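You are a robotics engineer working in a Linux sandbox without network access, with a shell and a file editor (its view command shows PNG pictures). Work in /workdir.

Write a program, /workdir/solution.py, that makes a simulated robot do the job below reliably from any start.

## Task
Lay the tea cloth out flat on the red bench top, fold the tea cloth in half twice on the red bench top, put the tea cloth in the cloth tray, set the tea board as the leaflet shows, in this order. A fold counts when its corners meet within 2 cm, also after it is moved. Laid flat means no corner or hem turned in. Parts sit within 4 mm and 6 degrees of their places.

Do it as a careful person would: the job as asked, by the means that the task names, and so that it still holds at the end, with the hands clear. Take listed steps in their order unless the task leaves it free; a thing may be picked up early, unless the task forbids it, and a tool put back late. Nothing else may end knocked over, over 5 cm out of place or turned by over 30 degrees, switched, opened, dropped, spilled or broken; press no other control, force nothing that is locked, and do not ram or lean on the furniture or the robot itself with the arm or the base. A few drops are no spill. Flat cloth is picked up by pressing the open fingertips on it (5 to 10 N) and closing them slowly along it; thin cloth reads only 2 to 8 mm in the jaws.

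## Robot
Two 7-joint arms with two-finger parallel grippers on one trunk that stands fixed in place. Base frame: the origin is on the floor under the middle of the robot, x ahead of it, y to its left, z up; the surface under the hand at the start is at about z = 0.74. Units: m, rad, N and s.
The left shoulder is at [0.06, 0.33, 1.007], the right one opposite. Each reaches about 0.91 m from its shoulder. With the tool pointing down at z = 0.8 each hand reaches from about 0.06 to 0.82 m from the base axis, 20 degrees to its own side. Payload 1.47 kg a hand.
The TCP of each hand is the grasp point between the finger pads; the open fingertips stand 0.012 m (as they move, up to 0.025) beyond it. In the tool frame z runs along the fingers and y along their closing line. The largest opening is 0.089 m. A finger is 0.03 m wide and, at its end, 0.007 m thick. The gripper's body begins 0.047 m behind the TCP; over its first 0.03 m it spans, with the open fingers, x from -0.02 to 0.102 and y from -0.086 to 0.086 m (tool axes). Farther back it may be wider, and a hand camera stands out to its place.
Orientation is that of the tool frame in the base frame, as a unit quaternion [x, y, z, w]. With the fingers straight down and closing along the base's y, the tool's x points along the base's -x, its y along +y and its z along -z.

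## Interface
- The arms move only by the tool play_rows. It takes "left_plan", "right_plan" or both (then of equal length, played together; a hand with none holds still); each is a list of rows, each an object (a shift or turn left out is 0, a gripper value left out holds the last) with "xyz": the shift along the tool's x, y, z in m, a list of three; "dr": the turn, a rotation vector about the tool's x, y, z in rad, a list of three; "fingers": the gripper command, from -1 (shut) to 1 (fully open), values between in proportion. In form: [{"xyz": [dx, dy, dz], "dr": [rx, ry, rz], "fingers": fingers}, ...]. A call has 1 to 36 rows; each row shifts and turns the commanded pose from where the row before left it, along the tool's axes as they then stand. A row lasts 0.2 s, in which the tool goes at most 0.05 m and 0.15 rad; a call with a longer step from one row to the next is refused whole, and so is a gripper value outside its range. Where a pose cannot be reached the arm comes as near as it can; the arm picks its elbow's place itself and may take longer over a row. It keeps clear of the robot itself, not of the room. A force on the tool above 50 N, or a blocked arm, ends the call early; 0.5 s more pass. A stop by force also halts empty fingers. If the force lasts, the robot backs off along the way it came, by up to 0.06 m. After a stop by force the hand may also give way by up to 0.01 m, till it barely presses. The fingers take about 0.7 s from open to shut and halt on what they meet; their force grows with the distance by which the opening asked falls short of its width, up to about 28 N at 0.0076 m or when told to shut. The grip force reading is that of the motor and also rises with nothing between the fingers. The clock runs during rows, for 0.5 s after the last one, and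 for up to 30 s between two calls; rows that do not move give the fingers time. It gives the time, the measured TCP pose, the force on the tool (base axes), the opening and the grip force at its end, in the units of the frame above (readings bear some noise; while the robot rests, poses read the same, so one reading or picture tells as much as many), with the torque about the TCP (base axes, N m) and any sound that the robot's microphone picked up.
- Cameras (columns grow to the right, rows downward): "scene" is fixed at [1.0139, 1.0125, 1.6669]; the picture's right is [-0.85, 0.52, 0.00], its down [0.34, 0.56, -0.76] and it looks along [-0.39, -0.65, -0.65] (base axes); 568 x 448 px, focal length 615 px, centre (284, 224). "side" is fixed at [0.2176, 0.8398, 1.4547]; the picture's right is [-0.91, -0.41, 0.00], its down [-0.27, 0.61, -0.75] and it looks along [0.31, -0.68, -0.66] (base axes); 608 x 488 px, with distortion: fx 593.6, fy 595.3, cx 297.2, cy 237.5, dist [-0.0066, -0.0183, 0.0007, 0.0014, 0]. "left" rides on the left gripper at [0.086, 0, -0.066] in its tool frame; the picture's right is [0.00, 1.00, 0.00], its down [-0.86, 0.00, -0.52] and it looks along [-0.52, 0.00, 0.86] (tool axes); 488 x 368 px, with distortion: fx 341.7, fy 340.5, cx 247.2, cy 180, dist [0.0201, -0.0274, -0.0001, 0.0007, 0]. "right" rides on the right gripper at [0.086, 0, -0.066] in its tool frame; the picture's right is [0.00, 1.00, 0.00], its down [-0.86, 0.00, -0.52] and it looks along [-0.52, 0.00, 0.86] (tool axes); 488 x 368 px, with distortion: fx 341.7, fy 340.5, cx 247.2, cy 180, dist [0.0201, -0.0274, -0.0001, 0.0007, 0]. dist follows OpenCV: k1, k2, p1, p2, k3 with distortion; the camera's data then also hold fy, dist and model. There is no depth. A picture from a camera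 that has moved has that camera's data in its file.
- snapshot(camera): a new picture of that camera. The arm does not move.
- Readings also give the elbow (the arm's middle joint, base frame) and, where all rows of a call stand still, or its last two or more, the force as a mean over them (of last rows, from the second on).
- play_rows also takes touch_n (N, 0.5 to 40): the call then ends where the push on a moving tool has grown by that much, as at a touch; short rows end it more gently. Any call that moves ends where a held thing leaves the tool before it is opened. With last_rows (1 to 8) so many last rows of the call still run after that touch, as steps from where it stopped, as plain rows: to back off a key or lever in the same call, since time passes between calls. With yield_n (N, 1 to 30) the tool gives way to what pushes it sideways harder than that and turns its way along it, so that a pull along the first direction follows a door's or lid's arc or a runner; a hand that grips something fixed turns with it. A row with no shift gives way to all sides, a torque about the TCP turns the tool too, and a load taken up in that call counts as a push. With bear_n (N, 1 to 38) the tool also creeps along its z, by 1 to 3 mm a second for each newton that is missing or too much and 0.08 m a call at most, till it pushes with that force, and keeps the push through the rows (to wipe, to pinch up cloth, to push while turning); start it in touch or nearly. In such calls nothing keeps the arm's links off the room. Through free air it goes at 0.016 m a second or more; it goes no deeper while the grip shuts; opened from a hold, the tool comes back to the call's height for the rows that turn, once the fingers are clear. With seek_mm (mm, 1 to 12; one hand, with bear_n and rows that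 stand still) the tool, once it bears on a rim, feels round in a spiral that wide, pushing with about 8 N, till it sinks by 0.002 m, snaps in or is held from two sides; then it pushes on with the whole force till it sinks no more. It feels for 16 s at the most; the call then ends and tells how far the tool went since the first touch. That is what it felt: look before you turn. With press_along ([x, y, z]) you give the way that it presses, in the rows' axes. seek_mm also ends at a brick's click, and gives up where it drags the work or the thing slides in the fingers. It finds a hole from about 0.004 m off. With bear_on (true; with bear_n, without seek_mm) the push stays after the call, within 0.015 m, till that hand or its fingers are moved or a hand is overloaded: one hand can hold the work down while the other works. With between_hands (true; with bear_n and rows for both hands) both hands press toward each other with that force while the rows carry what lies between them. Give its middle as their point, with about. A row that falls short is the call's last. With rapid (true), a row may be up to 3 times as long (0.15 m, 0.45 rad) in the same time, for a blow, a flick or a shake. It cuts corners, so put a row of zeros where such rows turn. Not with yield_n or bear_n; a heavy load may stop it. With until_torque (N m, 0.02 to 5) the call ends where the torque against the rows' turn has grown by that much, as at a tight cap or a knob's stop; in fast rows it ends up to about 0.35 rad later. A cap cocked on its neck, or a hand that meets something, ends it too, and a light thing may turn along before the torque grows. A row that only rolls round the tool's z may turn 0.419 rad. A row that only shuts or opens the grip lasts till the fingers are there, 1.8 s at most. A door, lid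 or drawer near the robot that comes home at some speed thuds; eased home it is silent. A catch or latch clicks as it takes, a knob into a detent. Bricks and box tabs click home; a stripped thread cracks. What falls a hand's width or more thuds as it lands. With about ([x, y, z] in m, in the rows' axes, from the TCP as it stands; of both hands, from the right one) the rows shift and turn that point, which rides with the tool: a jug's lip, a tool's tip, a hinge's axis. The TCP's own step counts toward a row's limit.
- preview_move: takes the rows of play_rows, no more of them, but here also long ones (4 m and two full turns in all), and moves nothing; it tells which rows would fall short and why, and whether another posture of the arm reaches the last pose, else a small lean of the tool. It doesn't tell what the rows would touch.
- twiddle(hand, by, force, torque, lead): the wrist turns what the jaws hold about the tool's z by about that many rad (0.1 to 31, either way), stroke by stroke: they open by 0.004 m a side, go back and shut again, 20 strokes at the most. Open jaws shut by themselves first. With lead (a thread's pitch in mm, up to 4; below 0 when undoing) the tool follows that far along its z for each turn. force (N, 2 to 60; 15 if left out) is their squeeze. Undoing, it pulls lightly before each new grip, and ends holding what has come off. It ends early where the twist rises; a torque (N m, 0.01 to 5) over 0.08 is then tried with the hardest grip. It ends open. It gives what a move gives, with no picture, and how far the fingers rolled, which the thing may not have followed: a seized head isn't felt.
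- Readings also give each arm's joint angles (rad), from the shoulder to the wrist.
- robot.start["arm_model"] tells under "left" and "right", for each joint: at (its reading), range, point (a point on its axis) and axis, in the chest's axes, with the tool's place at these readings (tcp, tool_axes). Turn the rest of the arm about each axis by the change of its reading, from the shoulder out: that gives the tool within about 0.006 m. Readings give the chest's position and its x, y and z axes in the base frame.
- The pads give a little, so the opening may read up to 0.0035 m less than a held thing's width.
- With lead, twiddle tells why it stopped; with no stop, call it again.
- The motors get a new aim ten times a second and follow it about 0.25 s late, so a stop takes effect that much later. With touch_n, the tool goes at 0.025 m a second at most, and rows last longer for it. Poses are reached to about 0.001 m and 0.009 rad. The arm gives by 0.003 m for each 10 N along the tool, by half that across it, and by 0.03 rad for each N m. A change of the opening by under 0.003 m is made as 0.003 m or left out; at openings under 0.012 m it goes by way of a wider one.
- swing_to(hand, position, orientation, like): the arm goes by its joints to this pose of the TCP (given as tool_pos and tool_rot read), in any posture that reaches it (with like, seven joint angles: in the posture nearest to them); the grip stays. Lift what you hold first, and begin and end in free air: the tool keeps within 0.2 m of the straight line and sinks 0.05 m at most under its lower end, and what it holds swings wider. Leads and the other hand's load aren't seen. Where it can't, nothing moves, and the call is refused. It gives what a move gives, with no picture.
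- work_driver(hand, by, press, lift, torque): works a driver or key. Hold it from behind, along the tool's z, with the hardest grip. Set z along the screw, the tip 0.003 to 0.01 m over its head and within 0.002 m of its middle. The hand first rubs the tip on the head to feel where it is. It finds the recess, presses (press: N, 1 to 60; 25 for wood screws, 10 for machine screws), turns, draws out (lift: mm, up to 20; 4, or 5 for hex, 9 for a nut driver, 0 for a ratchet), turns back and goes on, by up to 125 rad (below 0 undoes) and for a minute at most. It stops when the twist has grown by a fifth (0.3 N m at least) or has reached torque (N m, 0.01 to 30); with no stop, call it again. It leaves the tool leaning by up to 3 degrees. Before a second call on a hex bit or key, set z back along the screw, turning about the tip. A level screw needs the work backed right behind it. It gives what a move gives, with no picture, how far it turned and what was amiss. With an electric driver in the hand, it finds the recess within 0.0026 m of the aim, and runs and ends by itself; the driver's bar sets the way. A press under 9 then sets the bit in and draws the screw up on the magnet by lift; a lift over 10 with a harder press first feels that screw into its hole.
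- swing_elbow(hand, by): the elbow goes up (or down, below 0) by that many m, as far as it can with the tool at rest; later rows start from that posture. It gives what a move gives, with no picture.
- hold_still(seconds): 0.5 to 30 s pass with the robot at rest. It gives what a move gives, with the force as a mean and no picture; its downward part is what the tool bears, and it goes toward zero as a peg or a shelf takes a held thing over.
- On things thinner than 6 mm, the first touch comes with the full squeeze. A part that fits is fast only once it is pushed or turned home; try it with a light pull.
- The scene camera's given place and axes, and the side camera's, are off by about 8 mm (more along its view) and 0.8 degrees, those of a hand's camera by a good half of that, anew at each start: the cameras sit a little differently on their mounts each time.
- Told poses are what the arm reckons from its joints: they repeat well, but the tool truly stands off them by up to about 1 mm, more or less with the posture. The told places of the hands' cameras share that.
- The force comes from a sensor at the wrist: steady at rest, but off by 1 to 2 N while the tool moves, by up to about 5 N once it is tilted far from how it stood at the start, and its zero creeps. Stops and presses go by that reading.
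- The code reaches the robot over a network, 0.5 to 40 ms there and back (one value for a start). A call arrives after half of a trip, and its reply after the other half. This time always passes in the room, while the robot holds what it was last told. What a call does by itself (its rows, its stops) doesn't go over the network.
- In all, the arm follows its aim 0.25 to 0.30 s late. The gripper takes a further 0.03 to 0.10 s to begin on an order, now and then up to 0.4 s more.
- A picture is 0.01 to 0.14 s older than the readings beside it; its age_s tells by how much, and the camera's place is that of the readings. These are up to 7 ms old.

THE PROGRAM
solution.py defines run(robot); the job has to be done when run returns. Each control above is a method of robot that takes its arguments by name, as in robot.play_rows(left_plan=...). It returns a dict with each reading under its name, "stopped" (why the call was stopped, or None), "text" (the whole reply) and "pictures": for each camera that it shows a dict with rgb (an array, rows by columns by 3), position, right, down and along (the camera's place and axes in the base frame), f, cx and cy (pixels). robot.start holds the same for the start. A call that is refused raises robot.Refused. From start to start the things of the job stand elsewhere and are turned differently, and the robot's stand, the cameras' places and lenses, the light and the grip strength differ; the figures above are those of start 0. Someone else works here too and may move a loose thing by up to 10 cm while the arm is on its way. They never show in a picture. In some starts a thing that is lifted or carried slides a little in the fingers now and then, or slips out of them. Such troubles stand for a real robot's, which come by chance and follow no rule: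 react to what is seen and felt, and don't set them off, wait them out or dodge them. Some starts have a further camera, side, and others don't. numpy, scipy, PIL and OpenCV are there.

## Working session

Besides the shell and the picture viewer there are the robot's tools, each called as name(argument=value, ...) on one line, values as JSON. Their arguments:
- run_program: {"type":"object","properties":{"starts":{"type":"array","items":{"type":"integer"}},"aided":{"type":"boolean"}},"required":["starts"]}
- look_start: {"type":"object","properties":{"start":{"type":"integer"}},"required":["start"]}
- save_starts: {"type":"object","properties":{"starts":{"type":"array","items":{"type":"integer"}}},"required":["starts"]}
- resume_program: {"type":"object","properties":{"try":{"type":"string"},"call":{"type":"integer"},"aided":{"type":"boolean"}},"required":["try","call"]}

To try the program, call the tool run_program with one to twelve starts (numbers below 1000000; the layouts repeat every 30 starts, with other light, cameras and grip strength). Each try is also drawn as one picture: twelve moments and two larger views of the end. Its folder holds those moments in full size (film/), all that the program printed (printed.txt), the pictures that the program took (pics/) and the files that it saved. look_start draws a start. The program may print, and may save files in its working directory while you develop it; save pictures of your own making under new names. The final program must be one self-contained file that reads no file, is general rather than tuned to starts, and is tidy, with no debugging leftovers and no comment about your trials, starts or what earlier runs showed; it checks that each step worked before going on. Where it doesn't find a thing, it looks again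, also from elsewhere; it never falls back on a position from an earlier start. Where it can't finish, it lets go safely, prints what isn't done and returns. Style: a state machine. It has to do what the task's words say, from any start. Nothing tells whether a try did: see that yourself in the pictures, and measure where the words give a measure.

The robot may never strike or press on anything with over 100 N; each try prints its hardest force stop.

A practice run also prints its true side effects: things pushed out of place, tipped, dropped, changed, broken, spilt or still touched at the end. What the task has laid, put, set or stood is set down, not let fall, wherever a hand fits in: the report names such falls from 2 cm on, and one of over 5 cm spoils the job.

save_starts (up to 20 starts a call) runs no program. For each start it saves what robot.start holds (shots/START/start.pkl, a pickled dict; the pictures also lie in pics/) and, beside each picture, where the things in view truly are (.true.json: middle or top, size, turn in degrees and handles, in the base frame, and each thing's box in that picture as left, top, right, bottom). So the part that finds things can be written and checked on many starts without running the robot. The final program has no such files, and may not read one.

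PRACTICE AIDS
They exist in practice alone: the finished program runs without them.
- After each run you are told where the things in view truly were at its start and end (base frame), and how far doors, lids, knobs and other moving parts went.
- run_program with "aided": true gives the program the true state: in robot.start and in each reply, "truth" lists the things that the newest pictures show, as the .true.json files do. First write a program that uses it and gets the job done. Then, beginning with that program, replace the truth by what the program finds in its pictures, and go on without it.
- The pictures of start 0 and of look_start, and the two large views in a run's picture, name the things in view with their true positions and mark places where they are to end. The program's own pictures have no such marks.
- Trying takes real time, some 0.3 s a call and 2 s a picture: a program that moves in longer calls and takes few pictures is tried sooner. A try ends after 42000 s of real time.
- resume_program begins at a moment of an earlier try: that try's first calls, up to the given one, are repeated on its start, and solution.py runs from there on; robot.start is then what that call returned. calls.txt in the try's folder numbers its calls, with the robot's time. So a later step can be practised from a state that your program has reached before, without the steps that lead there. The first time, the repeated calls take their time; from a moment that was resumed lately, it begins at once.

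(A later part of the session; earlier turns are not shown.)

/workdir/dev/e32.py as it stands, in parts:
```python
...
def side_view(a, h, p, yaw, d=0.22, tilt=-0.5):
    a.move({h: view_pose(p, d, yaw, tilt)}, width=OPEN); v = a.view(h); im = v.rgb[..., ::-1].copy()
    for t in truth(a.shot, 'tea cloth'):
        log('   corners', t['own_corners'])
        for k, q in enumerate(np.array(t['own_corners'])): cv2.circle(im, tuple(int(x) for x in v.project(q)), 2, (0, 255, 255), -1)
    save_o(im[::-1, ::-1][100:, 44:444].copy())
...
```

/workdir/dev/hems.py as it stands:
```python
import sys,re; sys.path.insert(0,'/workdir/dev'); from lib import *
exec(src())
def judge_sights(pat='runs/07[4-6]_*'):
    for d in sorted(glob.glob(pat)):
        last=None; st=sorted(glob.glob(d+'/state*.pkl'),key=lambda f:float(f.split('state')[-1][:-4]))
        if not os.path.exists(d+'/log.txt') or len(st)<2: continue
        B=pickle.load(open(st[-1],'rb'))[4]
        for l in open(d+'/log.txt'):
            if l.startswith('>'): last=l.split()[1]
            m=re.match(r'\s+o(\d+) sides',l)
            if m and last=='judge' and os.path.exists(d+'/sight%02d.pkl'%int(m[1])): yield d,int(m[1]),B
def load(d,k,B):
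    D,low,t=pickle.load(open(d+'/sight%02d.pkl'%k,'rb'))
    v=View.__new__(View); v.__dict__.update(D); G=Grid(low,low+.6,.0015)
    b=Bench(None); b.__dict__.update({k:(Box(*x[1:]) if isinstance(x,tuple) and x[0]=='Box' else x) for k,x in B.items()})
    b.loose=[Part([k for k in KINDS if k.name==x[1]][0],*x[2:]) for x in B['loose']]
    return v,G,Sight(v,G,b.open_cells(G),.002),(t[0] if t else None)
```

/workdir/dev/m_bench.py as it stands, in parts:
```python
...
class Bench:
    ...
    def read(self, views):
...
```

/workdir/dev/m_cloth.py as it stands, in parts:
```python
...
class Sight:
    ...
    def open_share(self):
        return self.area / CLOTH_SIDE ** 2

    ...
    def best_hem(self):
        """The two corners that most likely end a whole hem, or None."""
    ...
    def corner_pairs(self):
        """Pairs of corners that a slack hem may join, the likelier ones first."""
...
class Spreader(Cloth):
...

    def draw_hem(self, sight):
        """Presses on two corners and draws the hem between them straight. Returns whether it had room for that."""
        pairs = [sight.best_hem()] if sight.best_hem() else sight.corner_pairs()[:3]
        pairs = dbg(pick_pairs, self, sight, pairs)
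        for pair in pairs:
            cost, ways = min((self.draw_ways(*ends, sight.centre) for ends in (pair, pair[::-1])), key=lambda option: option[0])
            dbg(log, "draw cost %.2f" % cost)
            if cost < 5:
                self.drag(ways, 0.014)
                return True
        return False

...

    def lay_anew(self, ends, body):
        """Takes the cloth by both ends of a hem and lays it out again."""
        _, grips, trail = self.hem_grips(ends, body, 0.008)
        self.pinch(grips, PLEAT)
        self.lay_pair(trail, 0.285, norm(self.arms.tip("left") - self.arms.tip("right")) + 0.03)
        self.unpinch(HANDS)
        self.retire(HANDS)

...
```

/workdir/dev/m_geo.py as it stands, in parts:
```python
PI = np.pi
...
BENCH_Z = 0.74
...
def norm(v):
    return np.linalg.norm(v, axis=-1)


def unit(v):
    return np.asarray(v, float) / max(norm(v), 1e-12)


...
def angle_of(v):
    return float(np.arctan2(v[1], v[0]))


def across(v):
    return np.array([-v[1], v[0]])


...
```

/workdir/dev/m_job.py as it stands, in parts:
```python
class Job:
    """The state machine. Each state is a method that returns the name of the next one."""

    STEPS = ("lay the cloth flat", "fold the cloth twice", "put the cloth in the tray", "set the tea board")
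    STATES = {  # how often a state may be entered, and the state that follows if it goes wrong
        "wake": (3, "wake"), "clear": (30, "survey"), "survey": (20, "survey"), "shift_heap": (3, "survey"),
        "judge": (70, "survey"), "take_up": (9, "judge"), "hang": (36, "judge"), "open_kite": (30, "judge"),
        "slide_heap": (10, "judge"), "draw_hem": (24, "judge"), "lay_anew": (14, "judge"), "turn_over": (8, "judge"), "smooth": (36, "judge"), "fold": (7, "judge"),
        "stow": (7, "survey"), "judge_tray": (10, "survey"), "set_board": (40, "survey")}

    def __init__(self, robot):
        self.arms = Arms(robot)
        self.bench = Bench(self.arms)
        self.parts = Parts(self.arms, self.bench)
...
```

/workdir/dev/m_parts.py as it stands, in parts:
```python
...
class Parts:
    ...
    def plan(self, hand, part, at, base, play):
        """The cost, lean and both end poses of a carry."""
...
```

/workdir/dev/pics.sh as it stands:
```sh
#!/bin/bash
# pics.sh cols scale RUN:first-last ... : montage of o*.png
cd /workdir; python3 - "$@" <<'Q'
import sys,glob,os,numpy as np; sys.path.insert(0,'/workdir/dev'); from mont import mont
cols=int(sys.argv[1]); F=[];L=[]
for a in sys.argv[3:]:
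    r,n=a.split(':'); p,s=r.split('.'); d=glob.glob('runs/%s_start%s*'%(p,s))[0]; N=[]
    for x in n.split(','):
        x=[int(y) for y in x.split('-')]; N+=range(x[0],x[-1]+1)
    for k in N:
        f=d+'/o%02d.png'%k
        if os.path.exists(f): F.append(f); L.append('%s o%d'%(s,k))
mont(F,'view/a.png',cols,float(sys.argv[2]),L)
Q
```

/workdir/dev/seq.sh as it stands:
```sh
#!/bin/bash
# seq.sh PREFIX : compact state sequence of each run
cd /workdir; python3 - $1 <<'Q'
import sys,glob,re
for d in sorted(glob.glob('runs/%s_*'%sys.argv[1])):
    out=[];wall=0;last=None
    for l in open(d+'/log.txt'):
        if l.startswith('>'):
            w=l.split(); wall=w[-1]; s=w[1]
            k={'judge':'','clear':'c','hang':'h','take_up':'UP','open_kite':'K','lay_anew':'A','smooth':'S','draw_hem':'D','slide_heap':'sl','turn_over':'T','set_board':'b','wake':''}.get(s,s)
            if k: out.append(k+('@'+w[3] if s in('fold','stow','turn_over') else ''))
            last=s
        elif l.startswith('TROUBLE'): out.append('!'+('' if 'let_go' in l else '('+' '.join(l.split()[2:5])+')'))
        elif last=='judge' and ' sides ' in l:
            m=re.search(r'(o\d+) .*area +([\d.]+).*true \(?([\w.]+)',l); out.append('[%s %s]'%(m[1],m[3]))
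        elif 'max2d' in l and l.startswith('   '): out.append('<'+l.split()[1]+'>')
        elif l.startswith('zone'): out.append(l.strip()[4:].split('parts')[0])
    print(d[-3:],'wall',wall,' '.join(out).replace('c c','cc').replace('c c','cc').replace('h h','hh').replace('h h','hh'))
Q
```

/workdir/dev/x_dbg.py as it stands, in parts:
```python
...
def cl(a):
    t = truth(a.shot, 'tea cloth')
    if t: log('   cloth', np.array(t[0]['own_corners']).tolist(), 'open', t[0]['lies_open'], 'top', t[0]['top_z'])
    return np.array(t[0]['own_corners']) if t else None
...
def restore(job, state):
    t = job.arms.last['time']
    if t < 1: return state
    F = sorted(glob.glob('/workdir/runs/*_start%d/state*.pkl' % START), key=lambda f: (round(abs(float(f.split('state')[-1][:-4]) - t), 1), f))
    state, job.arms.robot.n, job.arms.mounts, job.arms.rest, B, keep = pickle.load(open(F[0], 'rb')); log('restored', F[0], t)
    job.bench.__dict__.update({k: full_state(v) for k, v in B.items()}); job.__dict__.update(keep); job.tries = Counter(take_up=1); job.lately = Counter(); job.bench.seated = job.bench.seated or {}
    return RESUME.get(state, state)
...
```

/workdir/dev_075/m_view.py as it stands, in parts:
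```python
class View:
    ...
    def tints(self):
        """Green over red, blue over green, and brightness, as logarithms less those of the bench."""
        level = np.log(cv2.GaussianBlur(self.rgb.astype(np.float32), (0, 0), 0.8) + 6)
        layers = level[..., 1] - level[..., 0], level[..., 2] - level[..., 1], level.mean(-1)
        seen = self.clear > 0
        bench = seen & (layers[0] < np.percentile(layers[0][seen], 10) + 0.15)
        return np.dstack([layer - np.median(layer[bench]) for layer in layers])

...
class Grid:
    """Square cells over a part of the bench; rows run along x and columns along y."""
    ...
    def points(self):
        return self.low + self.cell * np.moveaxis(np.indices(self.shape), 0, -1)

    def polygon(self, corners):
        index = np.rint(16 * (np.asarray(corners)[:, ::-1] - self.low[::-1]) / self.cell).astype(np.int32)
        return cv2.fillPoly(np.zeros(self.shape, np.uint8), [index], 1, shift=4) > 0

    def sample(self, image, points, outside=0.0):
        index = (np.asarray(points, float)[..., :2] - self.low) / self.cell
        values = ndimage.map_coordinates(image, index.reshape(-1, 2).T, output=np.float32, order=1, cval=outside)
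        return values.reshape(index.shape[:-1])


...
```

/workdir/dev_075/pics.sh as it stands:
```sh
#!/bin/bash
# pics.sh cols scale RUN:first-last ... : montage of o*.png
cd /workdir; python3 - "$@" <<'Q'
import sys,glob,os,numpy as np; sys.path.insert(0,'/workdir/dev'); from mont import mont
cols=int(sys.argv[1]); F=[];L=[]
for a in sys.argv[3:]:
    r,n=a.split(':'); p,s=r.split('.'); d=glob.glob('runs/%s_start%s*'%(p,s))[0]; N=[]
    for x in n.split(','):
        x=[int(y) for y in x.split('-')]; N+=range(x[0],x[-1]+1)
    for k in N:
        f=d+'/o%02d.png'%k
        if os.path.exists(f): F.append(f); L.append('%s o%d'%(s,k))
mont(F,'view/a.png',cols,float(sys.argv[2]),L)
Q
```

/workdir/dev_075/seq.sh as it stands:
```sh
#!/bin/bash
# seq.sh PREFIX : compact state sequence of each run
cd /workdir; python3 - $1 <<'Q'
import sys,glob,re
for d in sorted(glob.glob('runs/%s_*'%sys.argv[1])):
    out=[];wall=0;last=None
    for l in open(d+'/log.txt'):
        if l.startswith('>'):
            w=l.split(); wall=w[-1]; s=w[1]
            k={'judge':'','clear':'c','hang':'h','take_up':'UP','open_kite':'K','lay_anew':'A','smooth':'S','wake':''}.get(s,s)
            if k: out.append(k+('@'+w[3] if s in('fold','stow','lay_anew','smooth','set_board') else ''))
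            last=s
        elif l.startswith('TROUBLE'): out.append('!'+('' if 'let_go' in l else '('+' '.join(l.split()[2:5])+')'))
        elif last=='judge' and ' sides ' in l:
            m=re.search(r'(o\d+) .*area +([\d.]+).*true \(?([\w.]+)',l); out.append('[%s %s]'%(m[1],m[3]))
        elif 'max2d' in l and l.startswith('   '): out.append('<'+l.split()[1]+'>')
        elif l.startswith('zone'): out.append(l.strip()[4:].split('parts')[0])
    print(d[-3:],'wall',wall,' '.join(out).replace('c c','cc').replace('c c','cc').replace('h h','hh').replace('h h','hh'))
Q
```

```bash
cd /workdir && cat > /tmp/a.py <<'Q'
exec(open('/workdir/dev/hems.py').read())
import itertools
def weave(v,G):
    im,shown=v.plan(G,BENCH_Z+.004,v.tints())
    g=cv2.GaussianBlur(im[...,0],(0,0),0.8)
    gx,gy=np.gradient(g); z=(gx+1j*gy); m=abs(z)
    return np.where(m>1e-6,z**4/np.maximum(m,1e-6)**3,0),m
seen={}
for d,k,B in judge_sights('runs/0[78][3456]_*'):
    seen.setdefault(d,[]).append((k,B))
for d,L in seen.items():
    log=open(d+'/log.txt').read()
    for k,B in L[:2]:
        pre=log[:log.index('  o%d sides'%k)]
        if any(x in pre for x in ('take_up','shift_heap','draw_hem','lay_anew','restored')): continue
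        v,G,s,t=load(d,k,B)
        if t is None: continue
        C=np.array(t['own_corners'])[:,:2]; Z,M=weave(v,G); P=G.points(); inside=ndimage.binary_erosion(G.polygon(s.edge),iterations=3)
        out=[]
        for c in s.corners:
            j=np.argmin(norm(C-c.at)); e=norm(C-c.at).min()
            w=inside&(norm(P-c.at)<.045); z=Z[w].sum()/max(M[w].sum(),1e-9)
            al=[(z*np.exp(-4j*angle_of(h.way))).real for h in c.hems]
            out.append('%s sk%.2f L%d,%d w%.1f,%.1f'%('%d/%02d'%(j,1000*e) if e<.04 else '-',c.skew,100*c.hems[0].length,100*c.hems[1].length,*al))
        print(d[5:8],d[-3:],k,'%.2f'%s.open_share(),' | '.join(out).replace('0.','.'))
Q
python3 /tmp/a.py 2>&1 | tail -50
```

```text
075 180 1 0.29 2/00 sk.12 L9,3 w.0,.0 | - sk.28 L16,9 w-.1,.1 | 3/23 sk.17 L12,16 w-.1,-.1 | 0/01 sk.09 L5,3 w-.1,-.1 | - sk.13 L7,5 w.1,.1
075 183 1 0.19 2/02 sk.21 L7,6 w-.0,-.0 | - sk.50 L6,7 w-.0,-.1 | 0/06 sk.17 L4,3 w-.0,.0 | - sk.09 L12,4 w-.0,-.0
075 185 1 0.30 2/00 sk.11 L10,5 w.1,.1 | 3/29 sk.03 L9,15 w-.0,.0 | 0/03 sk.16 L5,3 w.0,.0 | - sk.05 L7,5 w.0,-.0
075 191 1 0.23 2/00 sk.06 L8,6 w.0,.0 | - sk.36 L3,8 w-.0,.1 | 3/26 sk.20 L8,5 w-.0,.1 | 0/03 sk.06 L4,2 w-.0,-.0 | 0/38 sk.33 L8,4 w-.0,-.0
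075 195 1 0.19 2/00 sk.19 L7,9 w-.0,-.1 | - sk.72 L4,6 w-.1,.1 | 3/02 sk.38 L4,3 w-.1,-.2 | 0/01 sk.01 L4,3 w-.0,-.0 | - sk.24 L7,4 w-.0,-.0
075 198 1 0.24 2/01 sk.09 L9,6 w-.0,-.0 | - sk.46 L13,9 w-.1,.1 | 3/32 sk.01 L7,13 w-.1,-.1 | 0/02 sk.11 L4,3 w-.1,-.1 | - sk.30 L7,4 w-.1,-.1
075 199 1 0.18 2/27 sk.65 L4,5 w-.0,.0 | - sk.00 L8,4 w.1,.1 | 3/02 sk.18 L3,6 w-.0,.0 | 0/02 sk.24 L4,3 w-.0,-.0 | - sk.13 L12,4 w-.0,-.0
075 206 1 0.19 2/04 sk.22 L7,8 w.1,.2 | 3/32 sk.19 L12,10 w.2,.1 | 0/04 sk.19 L5,4 w.2,.2 | - sk.25 L7,5 w.0,.1
075 207 1 0.27 2/01 sk.14 L9,6 w.0,-.0 | 3/02 sk.17 L7,3 w-.0,.0 | 0/04 sk.31 L4,5 w.0,.0 | - sk.10 L7,4 w.1,.1
075 209 1 0.24 2/03 sk.12 L8,5 w.1,.0 | - sk.11 L3,8 w.0,.1 | 3/01 sk.01 L12,5 w-.1,-.1 | 0/02 sk.22 L4,4 w.1,.0 | - sk.18 L7,4 w.1,.1
076 216 1 0.25 2/02 sk.07 L9,6 w.2,.2 | - sk.29 L4,9 w-.0,.1 | 0/05 sk.47 L4,3 w-.0,.1 | - sk.11 L8,4 w.0,.0
076 217 1 0.22 2/01 sk.16 L7,3 w.1,.1 | - sk.49 L3,7 w.0,-.0 | 3/29 sk.13 L7,11 w-.0,.0 | 0/05 sk.35 L4,3 w.0,-.1 | - sk.06 L7,4 w.0,.0
076 218 1 0.20 2/02 sk.08 L7,5 w.2,.1 | 3/21 sk.00 L9,12 w-.1,-.1 | 0/03 sk.01 L4,3 w.1,.1 | - sk.16 L7,4 w.1,.0
076 219 1 0.20 2/00 sk.02 L7,6 w.1,.1 | - sk.26 L7,7 w.1,.1 | 3/02 sk.22 L3,5 w.1,.0 | 0/04 sk.28 L4,3 w.0,.1 | - sk.01 L13,4 w.1,.1
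076 220 1 0.28 2/03 sk.21 L10,5 w.1,-.0 | 3/12 sk.37 L8,9 w.0,.0 | 0/05 sk.41 L4,3 w-.0,.0 | - sk.12 L6,4 w-.0,-.0
076 222 1 0.27 2/02 sk.06 L10,5 w.1,.1 | 3/26 sk.22 L11,15 w-.2,-.1 | 0/03 sk.02 L5,5 w-.0,-.0 | - sk.02 L12,5 w.0,.0
076 223 1 0.23 2/01 sk.12 L8,5 w.0,-.0 | - sk.56 L14,8 w-.1,.1 | 3/21 sk.26 L10,14 w-.0,-.1 | 0/03 sk.12 L4,4 w.0,-.0 | - sk.14 L7,4 w-.1,-.1
076 224 1 0.22 2/03 sk.08 L7,6 w.0,.0 | - sk.50 L13,7 w.0,.0 | 3/30 sk.02 L10,14 w-.0,-.0 | 0/03 sk.12 L4,2 w-.0,-.0 | - sk.19 L8,4 w.0,-.0
076 227 1 0.25 2/00 sk.15 L8,6 w-.0,-.0 | - sk.46 L14,9 w-.0,.0 | 3/27 sk.00 L7,15 w-.0,-.0 | 0/05 sk.15 L4,5 w.0,.1 | - sk.03 L12,4 w.0,.0
076 230 1 0.23 - sk.62 L9,9 w-.2,.1 | 0/03 sk.49 L4,4 w.0,.0 | - sk.14 L7,4 w-.0,.0 | 2/01 sk.20 L9,4 w.0,-.0
083 241 1 0.23 2/02 sk.02 L10,4 w.0,-.0 | - sk.26 L3,10 w.1,-.0 | 3/27 sk.22 L9,10 w.0,.0 | 0/01 sk.28 L4,6 w-.0,-.0 | - sk.07 L11,4 w-.1,-.1
083 241 2 0.27 2/02 sk.03 L9,5 w.1,.1 | 3/35 sk.12 L7,15 w.0,.0 | 0/03 sk.40 L4,4 w-.1,.1 | - sk.04 L10,4 w-.1,-.1
083 245 1 0.29 2/02 sk.09 L10,5 w.1,.0 | 3/29 sk.01 L9,15 w.1,.1 | 0/05 sk.18 L5,3 w.0,.0 | - sk.04 L7,5 w.0,.0
083 245 2 0.32 2/01 sk.11 L9,6 w.1,.0 | 3/30 sk.03 L9,16 w.0,.1 | 0/06 sk.23 L5,4 w.1,.1 | - sk.07 L6,4 w.0,.0
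083 247 1 0.22 2/00 sk.18 L7,3 w.0,.0 | - sk.58 L4,7 w.0,-.0 | 3/30 sk.13 L7,11 w.1,.0 | 0/04 sk.35 L4,3 w.0,-.1 | - sk.07 L7,4 w.1,.1
083 247 2 0.26 2/00 sk.13 L7,6 w.1,.0 | - sk.62 L3,7 w-.1,.1 | 3/29 sk.06 L7,14 w-.1,-.1 | 0/03 sk.30 L4,2 w.0,.0 | - sk.06 L7,4 w.0,.0
083 250 1 0.28 2/00 sk.18 L10,5 w.1,.1 | 3/09 sk.27 L8,4 w-.0,-.0 | 0/03 sk.38 L4,3 w-.0,.0 | - sk.10 L7,4 w.0,.0
083 250 2 0.31 2/01 sk.11 L10,5 w.1,.1 | - sk.54 L13,10 w-.0,.0 | 3/03 sk.02 L9,8 w.0,.0 | 0/02 sk.21 L4,4 w.0,-.0 | - sk.17 L6,4 w-.1,-.1
083 255 1 0.19 2/01 sk.19 L7,9 w.1,.1 | 3/02 sk.17 L4,8 w.1,.0 | 0/00 sk.00 L4,3 w.0,.0 | - sk.22 L7,4 w.0,.0
083 255 2 0.23 2/02 sk.22 L7,11 w.1,.1 | 3/03 sk.16 L10,4 w.1,.1 | 0/01 sk.12 L4,4 w.1,.1 | - sk.24 L7,4 w.0,.0
083 261 1 0.26 2/00 sk.13 L10,6 w.1,.1 | 3/03 sk.27 L11,6 w.0,-.0 | 0/02 sk.16 L5,4 w-.0,-.0 | - sk.10 L7,5 w-.1,-.1
083 261 2 0.33 2/01 sk.10 L10,6 w.1,.1 | 3/01 sk.03 L9,9 w.1,.1 | 0/02 sk.10 L5,5 w-.1,-.1 | - sk.11 L6,5 w-.0,-.0
083 269 1 0.24 2/01 sk.13 L8,5 w.1,.0 | - sk.12 L3,8 w.0,.1 | 3/01 sk.03 L12,4 w.0,.0 | 0/03 sk.23 L4,4 w-.0,-.0 | - sk.16 L7,4 w-.0,-.0
```

```bash
cd /workdir && cat > /tmp/a.py <<'Q'
exec(open('/workdir/dev/hems.py').read())
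seen={}
for d,k,B in judge_sights('runs/0[78][3456]_*'):
    seen.setdefault(d,[]).append((k,B))
R=[]
for d,L in seen.items():
    log=open(d+'/log.txt').read()
    for k,B in L[:2]:
        pre=log[:log.index('  o%d sides'%k)]
        if any(x in pre for x in ('take_up','shift_heap','draw_hem','lay_anew','restored')): continue
        v,G,s,t=load(d,k,B)
        if t is None: continue
        C=np.array(t['own_corners'])[:,:2]
        nm=lambda c:str(np.argmin(norm(C-c.at))) if norm(C-c.at).min()<.037 else '-'
        R.append((d[-3:],[(c.at,c.hems,c.skew,c.index,nm(c)) for c in s.corners],s.edge))
        out=[]
        for p,q in s.corner_pairs()[:4]:
            path=np.roll(s.edge,-p.index,0)[:(q.index-p.index)%len(s.edge)+1]
            sag=(path-p.at)@across(unit(q.at-p.at))
            out.append('%s%s d%d p%d s%d'%(nm(p),nm(q),100*norm(p.at-q.at),len(path)/5,1000*sag.max()))
        print(d[-3:],k,'hem' if s.best_hem() else '',' | '.join(out))
Q
python3 /tmp/a.py 2>&1 | tail -50
```

```text
180 1  30 d15 p16 s24 | -2 d18 p19 s11 | 3- d19 p21 s8 | 02 d19 p24 s4
183 1  -2 d17 p18 s26 | 02 d18 p22 s11 | -- d19 p25 s3 | -0 d19 p27 s1
185 1  30 d15 p17 s23 | -2 d18 p19 s20 | 3- d20 p22 s6 | 02 d19 p24 s8
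191 1  30 d16 p18 s24 | -3 d13 p14 s16 | -2 d16 p18 s13 | 02 d18 p21 s3
195 1  -2 d17 p18 s15 | 02 d19 p23 s3 | 30 d15 p16 s8 | 20 d19 p31 s0
198 1  30 d16 p17 s19 | -2 d16 p17 s18 | 02 d17 p21 s7 | 23 d18 p21 s0
199 1  30 d11 p12 s14 | 3- d14 p16 s8 | -2 d16 p17 s23 | -- d19 p30 s4
206 1  30 d14 p14 s13 | -2 d17 p18 s12 | 23 d16 p18 s4 | 3- d17 p19 s3
207 1  30 d14 p18 s38 | 3- d18 p22 s29 | -2 d17 p19 s19 | 02 d17 p23 s6
209 1  30 d14 p16 s26 | -2 d16 p17 s18 | 3- d18 p20 s13 | -3 d15 p17 s7
216 1  -2 d17 p17 s14 | -- d20 p27 s3 | 02 d17 p22 s3 | 0- d19 p31 s3
217 1  30 d14 p15 s16 | -2 d16 p17 s8 | 3- d18 p20 s3 | 23 d18 p19 s2
218 1  30 d14 p16 s16 | -2 d15 p16 s15 | 23 d16 p19 s4 | 02 d16 p20 s3
219 1  -2 d16 p17 s20 | 30 d12 p13 s12 | 3- d16 p17 s5 | -- d19 p24 s5
220 1  -2 d16 p17 s20 | 30 d15 p17 s17 | 02 d17 p22 s9 | 3- d19 p21 s5
222 1  30 d16 p19 s38 | -2 d15 p16 s22 | 3- d21 p24 s17 | 02 d17 p21 s7
223 1  30 d16 p18 s27 | -2 d16 p17 s16 | 02 d17 p21 s4 | 3- d19 p22 s7
224 1  -2 d16 p17 s17 | 30 d14 p15 s9 | 02 d18 p21 s5 | 23 d17 p20 s1
227 1  30 d16 p19 s30 | -2 d16 p17 s22 | 3- d20 p23 s9 | 02 d17 p22 s8
230 1  -2 d17 p18 s16 | 02 d17 p22 s7 | -- d20 p27 s1 | 0- d19 p31 s1
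241 1  -2 d13 p14 s22 | 30 d17 p20 s21 | -3 d12 p13 s17 | 02 d15 p18 s11
241 2  -2 d14 p15 s25 | 30 d19 p21 s30 | 3- d22 p26 s9 | 02 d16 p20 s12
245 1  30 d16 p17 s23 | -2 d18 p19 s20 | 3- d20 p22 s6 | 02 d19 p24 s7
245 2  30 d16 p18 s28 | -2 d19 p21 s18 | 3- d20 p23 s13 | 02 d20 p25 s5
247 1  30 d14 p16 s17 | -2 d16 p17 s9 | 3- d18 p20 s3 | 23 d18 p19 s2
247 2  30 d15 p19 s31 | 3- d19 p23 s16 | -2 d20 p21 s12 | 23 d19 p20 s2
250 1  -2 d16 p18 s19 | 30 d15 p17 s17 | 3- d19 p21 s5 | 02 d17 p22 s7
250 2  30 d15 p17 s29 | -2 d17 p18 s20 | 3- d19 p22 s15 | 02 d18 p22 s7
255 1  -2 d18 p19 s15 | 30 d15 p16 s9 | 02 d19 p23 s2 | 20 d19 p32 s1
255 2  30 d16 p17 s15 | -2 d19 p19 s13 | 02 d20 p24 s3 | 3- d18 p21 s2
261 1  -2 d17 p18 s20 | 30 d15 p17 s20 | 02 d18 p23 s6 | 3- d19 p22 s2
261 2  30 d15 p19 s40 | 3- d20 p24 s24 | -2 d17 p18 s19 | 02 d19 p23 s4
269 1  30 d14 p16 s25 | -2 d16 p17 s18 | 3- d18 p20 s13 | -3 d15 p17 s7
```

```bash
cd /workdir && dev/seq.sh 083 | cut -c1-520
```

```text
241 wall 3720  [.48 .  ] near .275 far .795  cccccccc [o1 0.24] sl [o2 0.27] D [o3 0.43] A [o4 0.41] A [o5 0.42] D [o6 0.53] A [o7 0.85] D [o8 0.72] D [o9 0.72] UP hh K K [o13 0.51] sl [o14 0.51] A [o15 0.74] A [o16 0.85] S [o17 0.96] fold@476 <15> stow@518 <15> judge_tray <10> survey
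242 wall 3754  [.485 .   ] near .17 far .745  cccccc shift_heap survey cc [o2 0.17] sl [o3 0.18] D !(move was stopped:) ! [o4 0.31] A [o5 0.4] A [o6 0.34] D [o7 0.47] A [o8 0.46] D [o9 0.5] D [o10 0.5] UP hhh !(tip of the) [o11 0.24] sl [o12 0.25] D [o13 0.29] A [o14 0.39] A [o15 0.39] D [o16 0.39] A [o17 0.41] D [o18 0.41] D [o19 0.4] UP hh
245 wall 3035  [.48 .  ] near .27 far .785  ccccccccc [o1 0.3] sl [o2 0.32] D [o3 0.46] A [o4 0.77] D [o5 0.66] A [o6 0.86] S [o7 0.95] S [o8 0.95] S [o9 0.98] S [o10 0.96] D [o11 0.66] A [o12 0.85] S [o13 0.95] S [o14 0.99] S [o15 0.95] S [o16 0.97] D [o17 0.89] UP hh K K
247 wall 2243  [ .52  -.015] near .32 far .77  cccccccc [o1 0.22] sl [o2 0.27] D [o3 0.44] A [o4 0.8] S [o5 0.92] S [o6 0.93] S [o7 0.93] S [o8 0.94] A [o9 0.93] S [o10 0.92] S [o11 0.97] S [o12 0.94] S [o13 0.93] A [o14 0.89] S [o15 0.96] S [o16 0.92] S [o17 0.95] S [o18 0.95] D [o19 0.83] D
250 wall 2431  [.48  .015] near .23 far .7  cccccccc [o1 0.28] sl [o2 0.31] D [o3 0.45] A [o4 0.55] A [o5 0.82] A [o6 0.77] D [o7 0.87] S [o8 0.96] S [o9 0.99] fold@300 <4> stow@344 <4> judge_tray <23> survey b b b b b !(lid is not) survey b !(lid is not) survey b !(lid is not) survey b !(lid is not) survey b
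251 wall 4001  [ .525 -.05 ] near .325 far .8049999999999999  ccccccc shift_heap survey c [o2 0.16] D [o3 0.27] D [o4 0.41] D [o5 0.44] A [o6 0.42] D [o7 0.44] A [o8 0.43] UP hhhh K K !(move was stopped:) [o11 0.33] D [o12 0.44] A [o13 0.92] S [o14 0.97] fold@499 <39> stow@541 <39> judge_tray <43> survey
252 wall 3812  [.48 .02] near .275 far .7  ccccccc shift_heap survey cc [o2 0.22] D [o3 0.42] D [o4 0.45] D [o5 0.53] A [o6 0.79] S [o7 0.81] D !(left hand fell) [o8 0.72] A [o9 0.71] UP hh K K K K !(cloth does not) [o16 0.34] A [o17 0.36] sl [o18 0.39] D [o19 0.48] A [o20 0.44] A
255 wall 2232  [.39  .035] near .175 far .615  cccc !(move was stopped:) survey cccccc [o1 0.19] sl [o2 0.24] D [o3 0.46] A [o4 0.87] A [o5 0.86] S [o6 0.97] S [o7 0.96] S [o8 1.0] fold@340 <12> stow@382 <12> judge_tray <19> survey b b b b b b !(lid is not) survey b !(lid is not) survey
259 wall 2327  [.52 .  ] near .32 far .89  ccccccc !(grip on the) survey cc shift_heap !(move was stopped:) survey c [o2 0.22] sl [o3 0.24] D !(left hand fell) ! [o4 0.32] D [o5 0.4] D [o6 0.47] A !(move was stopped:) ! [o7 0.88] S [o8 0.92] S [o9 0.88] S [o10 0.89] A [o11 0.9] S [o12 0.87] S [o13 0.89] S [o14 0.89] D !(move was stopped:) ! [o15 0.74] A [o16 0.84] S
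261 wall 1957  [ .465 -.01 ] near .23 far .78  cccccc [o1 0.27] sl [o2 0.33] D [o3 0.48] A [o4 0.92] S [o5 0.98] fold@197 <14> stow@241 <14> judge_tray <17> survey b b b b b b b b b b b b b
263 wall 3419  [ .455 -.045] near .22 far .675  cccc !(grip on the) survey ccc shift_heap survey cc [o2 0.19] D [o3 0.3] A [o4 0.42] A [o5 0.51] A [o6 0.49] D [o7 0.49] D [o8 0.49] D [o9 0.49] UP hhh K K [o13 0.48] sl [o14 0.49] D [o15 0.49] A [o16 0.83] S [o17 0.88] S [o18 0.88] S
269 wall 4069  [ .47  -.125] near .27 far .79  cccccc [o1 0.25] D [o2 0.38] A [o3 0.7] A [o4 0.78] A [o5 0.75] D [o6 0.72] D [o7 0.71] D [o8 0.72] UP hh K !(call was refused:) [o9 0.23] sl [o10 0.26] A [o11 0.25] A [o12 0.26] D [o13 0.31] A [o14 0.55] D [o15 0.55] D [o16 0.55] D [o17 0.55] UP hhh K K K
```

```bash
cd /workdir && cat > /tmp/a.py <<'Q'
exec(open('/workdir/dev/hems.py').read())
seen={}
for d,k,B in judge_sights('runs/0[78][3456]_*'):
    seen.setdefault(d,[]).append((k,B))
R=[]
for d,L in seen.items():
    log=open(d+'/log.txt').read()
    for k,B in L[:2]:
        pre=log[:log.index('  o%d sides'%k)]
        if any(x in pre for x in ('take_up','shift_heap','draw_hem','lay_anew','restored')): continue
        v,G,s,t=load(d,k,B)
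        if t is None: continue
        C=np.array(t['own_corners'])[:,:2]; P=G.points()[G.polygon(s.edge)]
        nm=lambda c:str(np.argmin(norm(C-c.at))) if norm(C-c.at).min()<.037 else '-'
        R.append((d[-3:],k,[dict(at=c.at,L=[h.length for h in c.hems],skew=c.skew,index=c.index,name=nm(c),rad=norm(c.at-s.centre),area=[(norm(P-c.at)<r).sum()*.0015**2/(PI*r*r) for r in (.05,.07,.09)]) for c in s.corners],s.edge))
pickle.dump(R,open('/tmp/fresh.pkl','wb'))
for n in '023-':
    X=np.array([[c['rad'],c['skew'],*c['L'],*c['area']] for r in R for c in r[2] if c['name']==n and c['skew']<.45]); print(n,len(X),X.mean(0),X.std(0))
Q
python3 /tmp/a.py 2>&1 | tail; dev/pics.sh 6 0.62 083.241:1-2 083.245:2-4 083.247:2 083.250:2-4 083.261:2-4
```

```text
0 31 [0.103 0.192 0.047 0.039 0.309 0.296 0.277] [0.007 0.116 0.003 0.009 0.027 0.028 0.027]
2 32 [0.104 0.126 0.088 0.061 0.24  0.246 0.251] [0.007 0.058 0.013 0.017 0.011 0.015 0.021]
3 30 [0.105 0.136 0.087 0.103 0.263 0.257 0.251] [0.013 0.109 0.024 0.044 0.031 0.029 0.03 ]
- 41 [0.113 0.145 0.08  0.054 0.277 0.249 0.229] [0.012 0.094 0.027 0.016 0.017 0.028 0.037]
```

View /workdir/view/a.png

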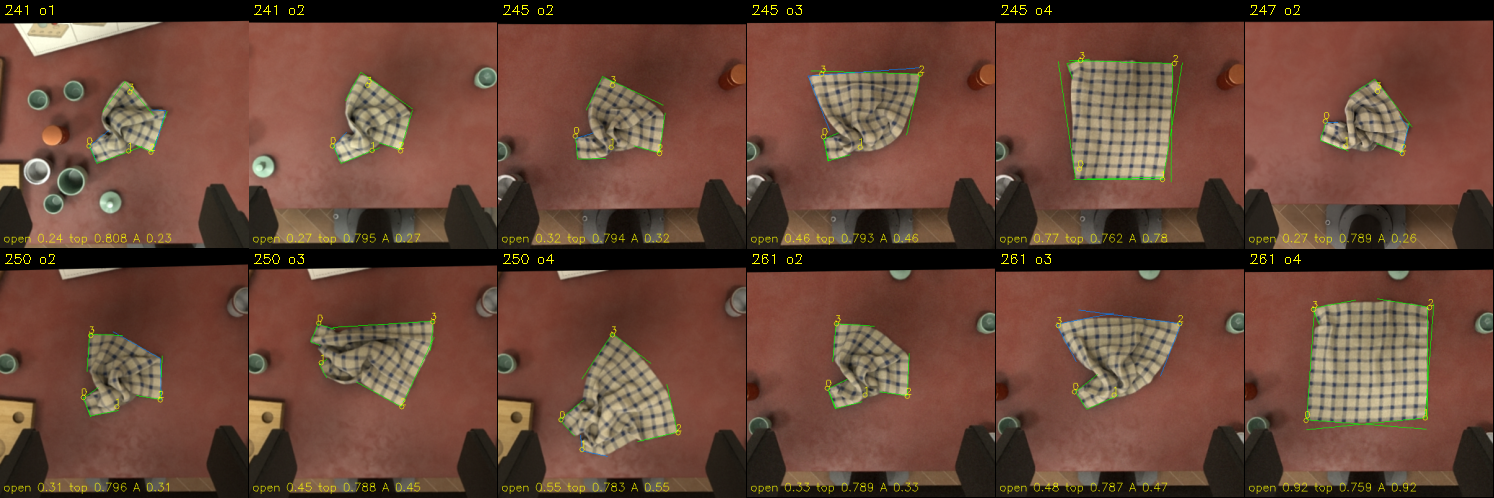

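```bash
cd /workdir && cat > /tmp/a.py <<'Q'
exec(open('/workdir/dev/hems.py').read())
R=[]
for d,k,B in judge_sights('runs/0[78][3456]_*'):
    try: v,G,s,t=load(d,k,B)
    except Trouble: continue
    if t is None: continue
    log=open(d+'/log.txt').read(); pre=log[:log.index('  o%d sides'%k)]
    fresh=not any(x in pre for x in ('take_up','shift_heap','draw_hem','lay_anew','restored'))
    im,shown=v.plan(G,BENCH_Z+.002,v.tints())
    R.append(dict(d=d,k=k,fresh=fresh,im=im.astype(np.float16),low=G.low,edge=s.edge,C=np.array(t['own_corners']),share=s.open_share(),open=t['lies_open'],corners=[(c.at,[tuple(h) for h in c.hems],c.skew,c.index) for c in s.corners],quad=s.quad,cuts=s.cuts,sides=s.sides))
pickle.dump(R,open('/tmp/sights.pkl','wb')); print(len(R))
F=[r for r in R if r['open']>=.99 and r['share']>.97]
out=[]
for r in F[:4]:
    G=Grid(r['low'],r['low']+.6,.0015); C=r['C'][:,:2]; u=np.arange(-.01,.31,.001)
    P=C[0]+u[:,None,None]*unit(C[1]-C[0])+u[None,:,None]*unit(C[3]-C[0])
    L=np.dstack([G.sample(r['im'][...,i].astype(np.float32),P) for i in range(3)])
    out.append(np.clip(128+150*(L[...,2]-np.median(L[...,2])),0,255)); print(r['d'],r['k'],np.median(L,(0,1)),L[30:-30,30:-30].std((0,1)))
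cv2.imwrite('view/a.png',np.hstack(out))
Q
python3 /tmp/a.py 2>&1 | tail
```

```text
[ WARN:0@42.508] global loadsave.cpp:1063 imwrite_ Unsupported depth image for selected encoder is fallbacked to CV_8U.
375
runs/075_start181 10 [0.452 0.008 0.532] [0.04  0.097 0.231]
runs/075_start182 8 [0.447 0.009 0.585] [0.037 0.089 0.21 ]
runs/075_start185 6 [0.467 0.012 0.549] [0.031 0.083 0.219]
runs/075_start185 15 [0.467 0.012 0.506] [0.031 0.084 0.218]
```

View /workdir/view/a.png

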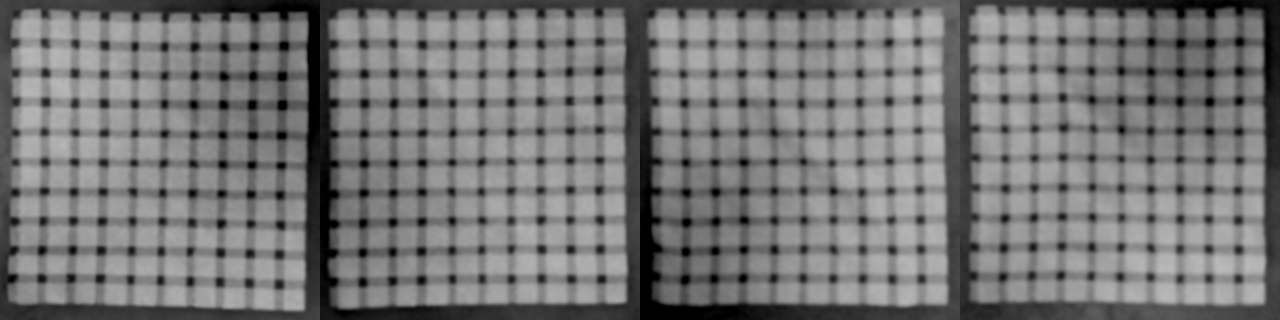

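```bash
cd /workdir && cat > /tmp/a.py <<'Q'
import sys; sys.path.insert(0,'/workdir/dev'); from lib import *
exec(src())
R=pickle.load(open('/tmp/sights.pkl','rb'))
def weave(pts,val,c,hems,rad):
    w=norm(pts-c)<rad; p=pts[w]-c; g=val[w]-val[w].mean(); g/=g.std()
    angs=np.arange(0,PI,PI/36)
    A=abs(np.exp(2j*PI/.0297*(np.c_[np.cos(angs),np.sin(angs)]@p.T))@g)/len(g)
    both=np.minimum(A,np.roll(A,18))
    al=[A[int(round((angle_of(h[0])+PI/2)%PI/(PI/36)))%36] for h in hems]
    return both.max(),min(al),np.mean(al)
X=[]
for r in R:
    G=Grid(r['low'],r['low']+.6,.0015); m=ndimage.binary_erosion(G.polygon(r['edge']),iterations=2); pts=G.points()[m]; val=r['im'][...,1].astype(float)[m]
    r['w']=[]
    for at,hems,skew,i in r['corners']:
        e=norm(r['C'][:,:2]-at); j=np.argmin(e)
        w=[weave(pts,val,at,hems,rad) for rad in (.05,.065,.08)]; r['w'].append(w)
        if r['share']<.75: X.append([r['fresh'],j,e[j],skew,*np.ravel(w)])
X=np.array(X)
for name,m in [('true',X[:,2]<.006),('near',(X[:,2]>.006)&(X[:,2]<.037)),('false',X[:,2]>.037)]+[('fresh%d'%j,(X[:,0]>0)&(X[:,1]==j)&(X[:,2]<.037)) for j in (0,2,3)]+[('fresh-',(X[:,0]>0)&(X[:,2]>.037))]:
    print(name,m.sum()); print(np.percentile(X[m,3:],[10,50,90],axis=0))
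for r in R:
    if r['fresh']:
        print(r['d'][-3:],' '.join('%s:%.2f/%.2f'%(np.argmin(norm(r['C'][:,:2]-c[0])) if norm(r['C'][:,:2]-c[0]).min()<.037 else '-',w[1][0],w[1][2]) for c,w in zip(r['corners'],r['w']) if c[2]<.45).replace('0.','.'))
Q
python3 /tmp/a.py 2>&1 | head -50
```

```text
true 297
[[0.025 0.201 0.12  0.192 0.164 0.075 0.149 0.132 0.062 0.115]
 [0.137 0.353 0.313 0.355 0.289 0.222 0.279 0.236 0.171 0.22 ]
 [0.456 0.411 0.408 0.416 0.403 0.402 0.409 0.391 0.387 0.394]]
near 151
[[0.022 0.183 0.095 0.16  0.156 0.055 0.106 0.158 0.043 0.084]
 [0.243 0.32  0.209 0.28  0.258 0.144 0.206 0.229 0.126 0.188]
 [0.607 0.408 0.388 0.409 0.385 0.351 0.369 0.374 0.327 0.354]]
false 219
[[0.024 0.207 0.075 0.139 0.169 0.051 0.105 0.14  0.034 0.08 ]
 [0.168 0.294 0.188 0.257 0.26  0.147 0.202 0.216 0.117 0.175]
 [0.515 0.391 0.365 0.378 0.381 0.321 0.348 0.365 0.262 0.297]]
fresh0 33
[[0.031 0.167 0.067 0.187 0.162 0.051 0.133 0.129 0.045 0.114]
 [0.186 0.273 0.189 0.268 0.21  0.146 0.187 0.176 0.112 0.155]
 [0.395 0.332 0.299 0.353 0.296 0.24  0.274 0.25  0.182 0.209]]
fresh2 33
[[0.057 0.271 0.265 0.322 0.2   0.2   0.231 0.111 0.085 0.179]
 [0.124 0.361 0.364 0.376 0.288 0.298 0.319 0.197 0.177 0.239]
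 [0.21  0.376 0.379 0.387 0.344 0.352 0.369 0.284 0.306 0.325]]
fresh3 30
[[0.012 0.183 0.093 0.178 0.157 0.075 0.157 0.175 0.077 0.118]
 [0.147 0.338 0.336 0.362 0.236 0.191 0.241 0.21  0.159 0.212]
 [0.274 0.391 0.391 0.411 0.355 0.352 0.366 0.306 0.294 0.304]]
fresh- 52
[[0.045 0.178 0.116 0.185 0.164 0.12  0.151 0.133 0.071 0.107]
 [0.162 0.268 0.227 0.289 0.212 0.177 0.223 0.179 0.143 0.182]
 [0.535 0.332 0.31  0.356 0.305 0.261 0.312 0.276 0.22  0.262]]
180 2:.20/.22 -:.22/.25 3:.32/.35 0:.20/.23 -:.29/.29
183 2:.25/.28 0:.17/.19 -:.21/.23
185 2:.34/.36 3:.38/.38 0:.21/.19 -:.25/.26
191 2:.30/.32 -:.20/.17 3:.21/.29 0:.28/.28 -:.28/.26
195 2:.29/.34 3:.21/.09 0:.32/.30 -:.30/.31
198 2:.31/.36 3:.35/.36 0:.26/.25 -:.30/.28
199 -:.18/.10 3:.13/.17 0:.22/.18 -:.26/.30
206 2:.29/.33 3:.28/.31 0:.19/.21 -:.20/.17
207 2:.28/.32 3:.28/.08 0:.16/.12 -:.24/.24
209 2:.30/.32 -:.17/.19 3:.17/.17 0:.29/.26 -:.32/.21
216 2:.33/.37 -:.18/.19 -:.15/.16
217 2:.17/.22 3:.22/.17 0:.22/.17 -:.20/.29
218 2:.25/.28 3:.15/.20 0:.18/.25 -:.21/.28
219 2:.22/.22 -:.20/.16 3:.16/.19 0:.24/.19 -:.37/.37
220 2:.22/.28 3:.16/.24 0:.09/.13 -:.17/.21
222 2:.30/.33 3:.35/.36 0:.23/.15 -:.28/.26
223 2:.26/.31 3:.29/.35 0:.18/.21 -:.28/.27
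224 2:.29/.31 3:.27/.29 0:.17/.20 -:.20/.19
227 2:.26/.32 3:.25/.26 0:.19/.15 -:.25/.31
230 -:.19/.22 2:.20/.26
241 2:.21/.29 -:.21/.15 3:.25/.27 0:.25/.17 -:.28/.33
241 2:.34/.36 3:.34/.36 0:.23/.17 -:.28/.34
```

```bash
cd /workdir && cat > /tmp/a.py <<'Q'
import sys; sys.path.insert(0,'/workdir/dev'); from lib import *
exec(src())
R=[r for r in pickle.load(open('/tmp/sights.pkl','rb')) if r['fresh']]
angs=np.arange(0,PI,PI/36)
def weave(pts,val,c,rad):
    w=norm(pts-c)<rad; p=pts[w]-c; g=val[w]-val[w].mean(); g/=g.std()
    A=abs(np.exp(2j*PI/.0297*(np.c_[np.cos(angs),np.sin(angs)]@p.T))@g)/len(g)
    return np.minimum(A,np.roll(A,18)).max()
from collections import Counter
res={}
for r in R:
    G=Grid(r['low'],r['low']+.6,.0015); m=ndimage.binary_erosion(G.polygon(r['edge']),iterations=2); pts=G.points()[m]; val=r['im'][...,1].astype(float)[m]; lum=r['im'][...,2].astype(float)[m]
    nm=lambda c:str(np.argmin(norm(r['C'][:,:2]-c[0]))) if norm(r['C'][:,:2]-c[0]).min()<.037 else '-'
    O=[]
    for p,q in permutations(r['corners'],2):
        path=np.roll(r['edge'],-p[3],0)[:(q[3]-p[3])%len(r['edge'])+1]
        if len(path)<165 and norm(p[0]-q[0])>.11:
            L=[h[1] for h in p[1]+q[1]]; mid=(p[0]+q[0])/2
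            sag=(path-p[0])@across(unit(q[0]-p[0]))
            near=norm(pts-mid)<.06
            O.append(dict(n=nm(p)+nm(q),L=sum(np.minimum(L,.1)),sk=p[2]+q[2],w=weave(pts,val,mid,.06) if near.sum()>50 else 0,sag=sag.max(),lum=np.percentile(lum[near],30)-np.median(lum),d=norm(p[0]-q[0])))
    for k,f in dict(L=lambda o:o['L']-.2*o['sk'],L4=lambda o:o['L']-.4*o['sk'],w=lambda o:o['w']-.3*o['sk'],Lw=lambda o:o['L']+o['w']-.4*o['sk'],Lw2=lambda o:o['L']+o['w']-.6*o['sk']+o['d'],Ld=lambda o:o['L']-.3*o['sk']+o['d'],lum=lambda o:o['L']-.3*o['sk']+o['lum'],sag=lambda o:o['L']-.3*o['sk']+3*o['sag']).items():
        res.setdefault(k,Counter())[max(O,key=f)['n']]+=1
for k,v in res.items(): print(k,v.most_common())
Q
python3 /tmp/a.py 2>&1 | head -50
```

```text
L [('23', 20), ('-2', 6), ('3-', 4), ('-3', 1), ('20', 1), ('--', 1)]
L4 [('23', 14), ('-2', 11), ('3-', 4), ('20', 2), ('-3', 1), ('--', 1)]
w [('-2', 11), ('30', 10), ('3-', 5), ('-3', 3), ('02', 1), ('20', 1), ('23', 1), ('--', 1)]
Lw [('-2', 11), ('23', 9), ('3-', 4), ('-3', 3), ('30', 3), ('02', 1), ('20', 1), ('--', 1)]
Lw2 [('-2', 11), ('23', 10), ('3-', 4), ('30', 3), ('20', 2), ('-3', 1), ('02', 1), ('--', 1)]
Ld [('23', 19), ('3-', 7), ('-2', 4), ('20', 2), ('--', 1)]
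lum [('-2', 21), ('23', 10), ('02', 1), ('--', 1)]
sag [('-2', 12), ('3-', 9), ('23', 6), ('30', 4), ('02', 1), ('--', 1)]
```

```bash
cd /workdir && python3 - <<'Q'
s=open('/tmp/a.py').read()
a=s.index("dict(L=lambda"); b=s.index(".items():\n        res")
s=s[:a]+"{(a,b,c):(lambda o,a=a,b=b,c=c:o['L']-a*o['sk']-b*o['sag']+c*o['d']) for a in (.1,.2,.3) for b in (3,6,10) for c in (0,-1)}"+s[b:]
open('/tmp/b.py','w').write(s)
Q
python3 /tmp/b.py
```

```text
(0.1, 3, 0) [('23', 21), ('--', 4), ('3-', 4), ('-3', 2), ('20', 1), ('-2', 1)]
(0.1, 3, -1) [('23', 17), ('-3', 9), ('--', 2), ('-2', 2), ('3-', 2), ('20', 1)]
(0.1, 6, 0) [('23', 22), ('--', 5), ('3-', 4), ('-3', 1), ('20', 1)]
(0.1, 6, -1) [('23', 18), ('-3', 7), ('--', 3), ('3-', 3), ('20', 1), ('-2', 1)]
(0.1, 10, 0) [('23', 22), ('--', 5), ('3-', 4), ('-3', 1), ('20', 1)]
(0.1, 10, -1) [('23', 17), ('-3', 8), ('3-', 4), ('--', 3), ('20', 1)]
(0.2, 3, 0) [('23', 23), ('--', 4), ('3-', 3), ('-3', 1), ('20', 1), ('-2', 1)]
(0.2, 3, -1) [('23', 17), ('-3', 8), ('-2', 4), ('3-', 2), ('--', 1), ('20', 1)]
(0.2, 6, 0) [('23', 22), ('--', 5), ('3-', 4), ('-3', 1), ('20', 1)]
(0.2, 6, -1) [('23', 20), ('-3', 6), ('--', 3), ('3-', 2), ('20', 1), ('-2', 1)]
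(0.2, 10, 0) [('23', 22), ('--', 5), ('3-', 4), ('-3', 1), ('20', 1)]
(0.2, 10, -1) [('23', 20), ('-3', 5), ('3-', 4), ('--', 3), ('20', 1)]
(0.3, 3, 0) [('23', 22), ('-2', 4), ('3-', 3), ('20', 2), ('-3', 1), ('--', 1)]
(0.3, 3, -1) [('23', 19), ('-2', 6), ('-3', 4), ('3-', 3), ('20', 1)]
(0.3, 6, 0) [('23', 21), ('--', 4), ('3-', 4), ('20', 2), ('-3', 1), ('-2', 1)]
(0.3, 6, -1) [('23', 24), ('-2', 3), ('--', 2), ('3-', 2), ('-3', 1), ('20', 1)]
(0.3, 10, 0) [('23', 22), ('--', 5), ('3-', 4), ('20', 2)]
(0.3, 10, -1) [('23', 24), ('--', 3), ('3-', 3), ('-3', 1), ('20', 1), ('-2', 1)]
```

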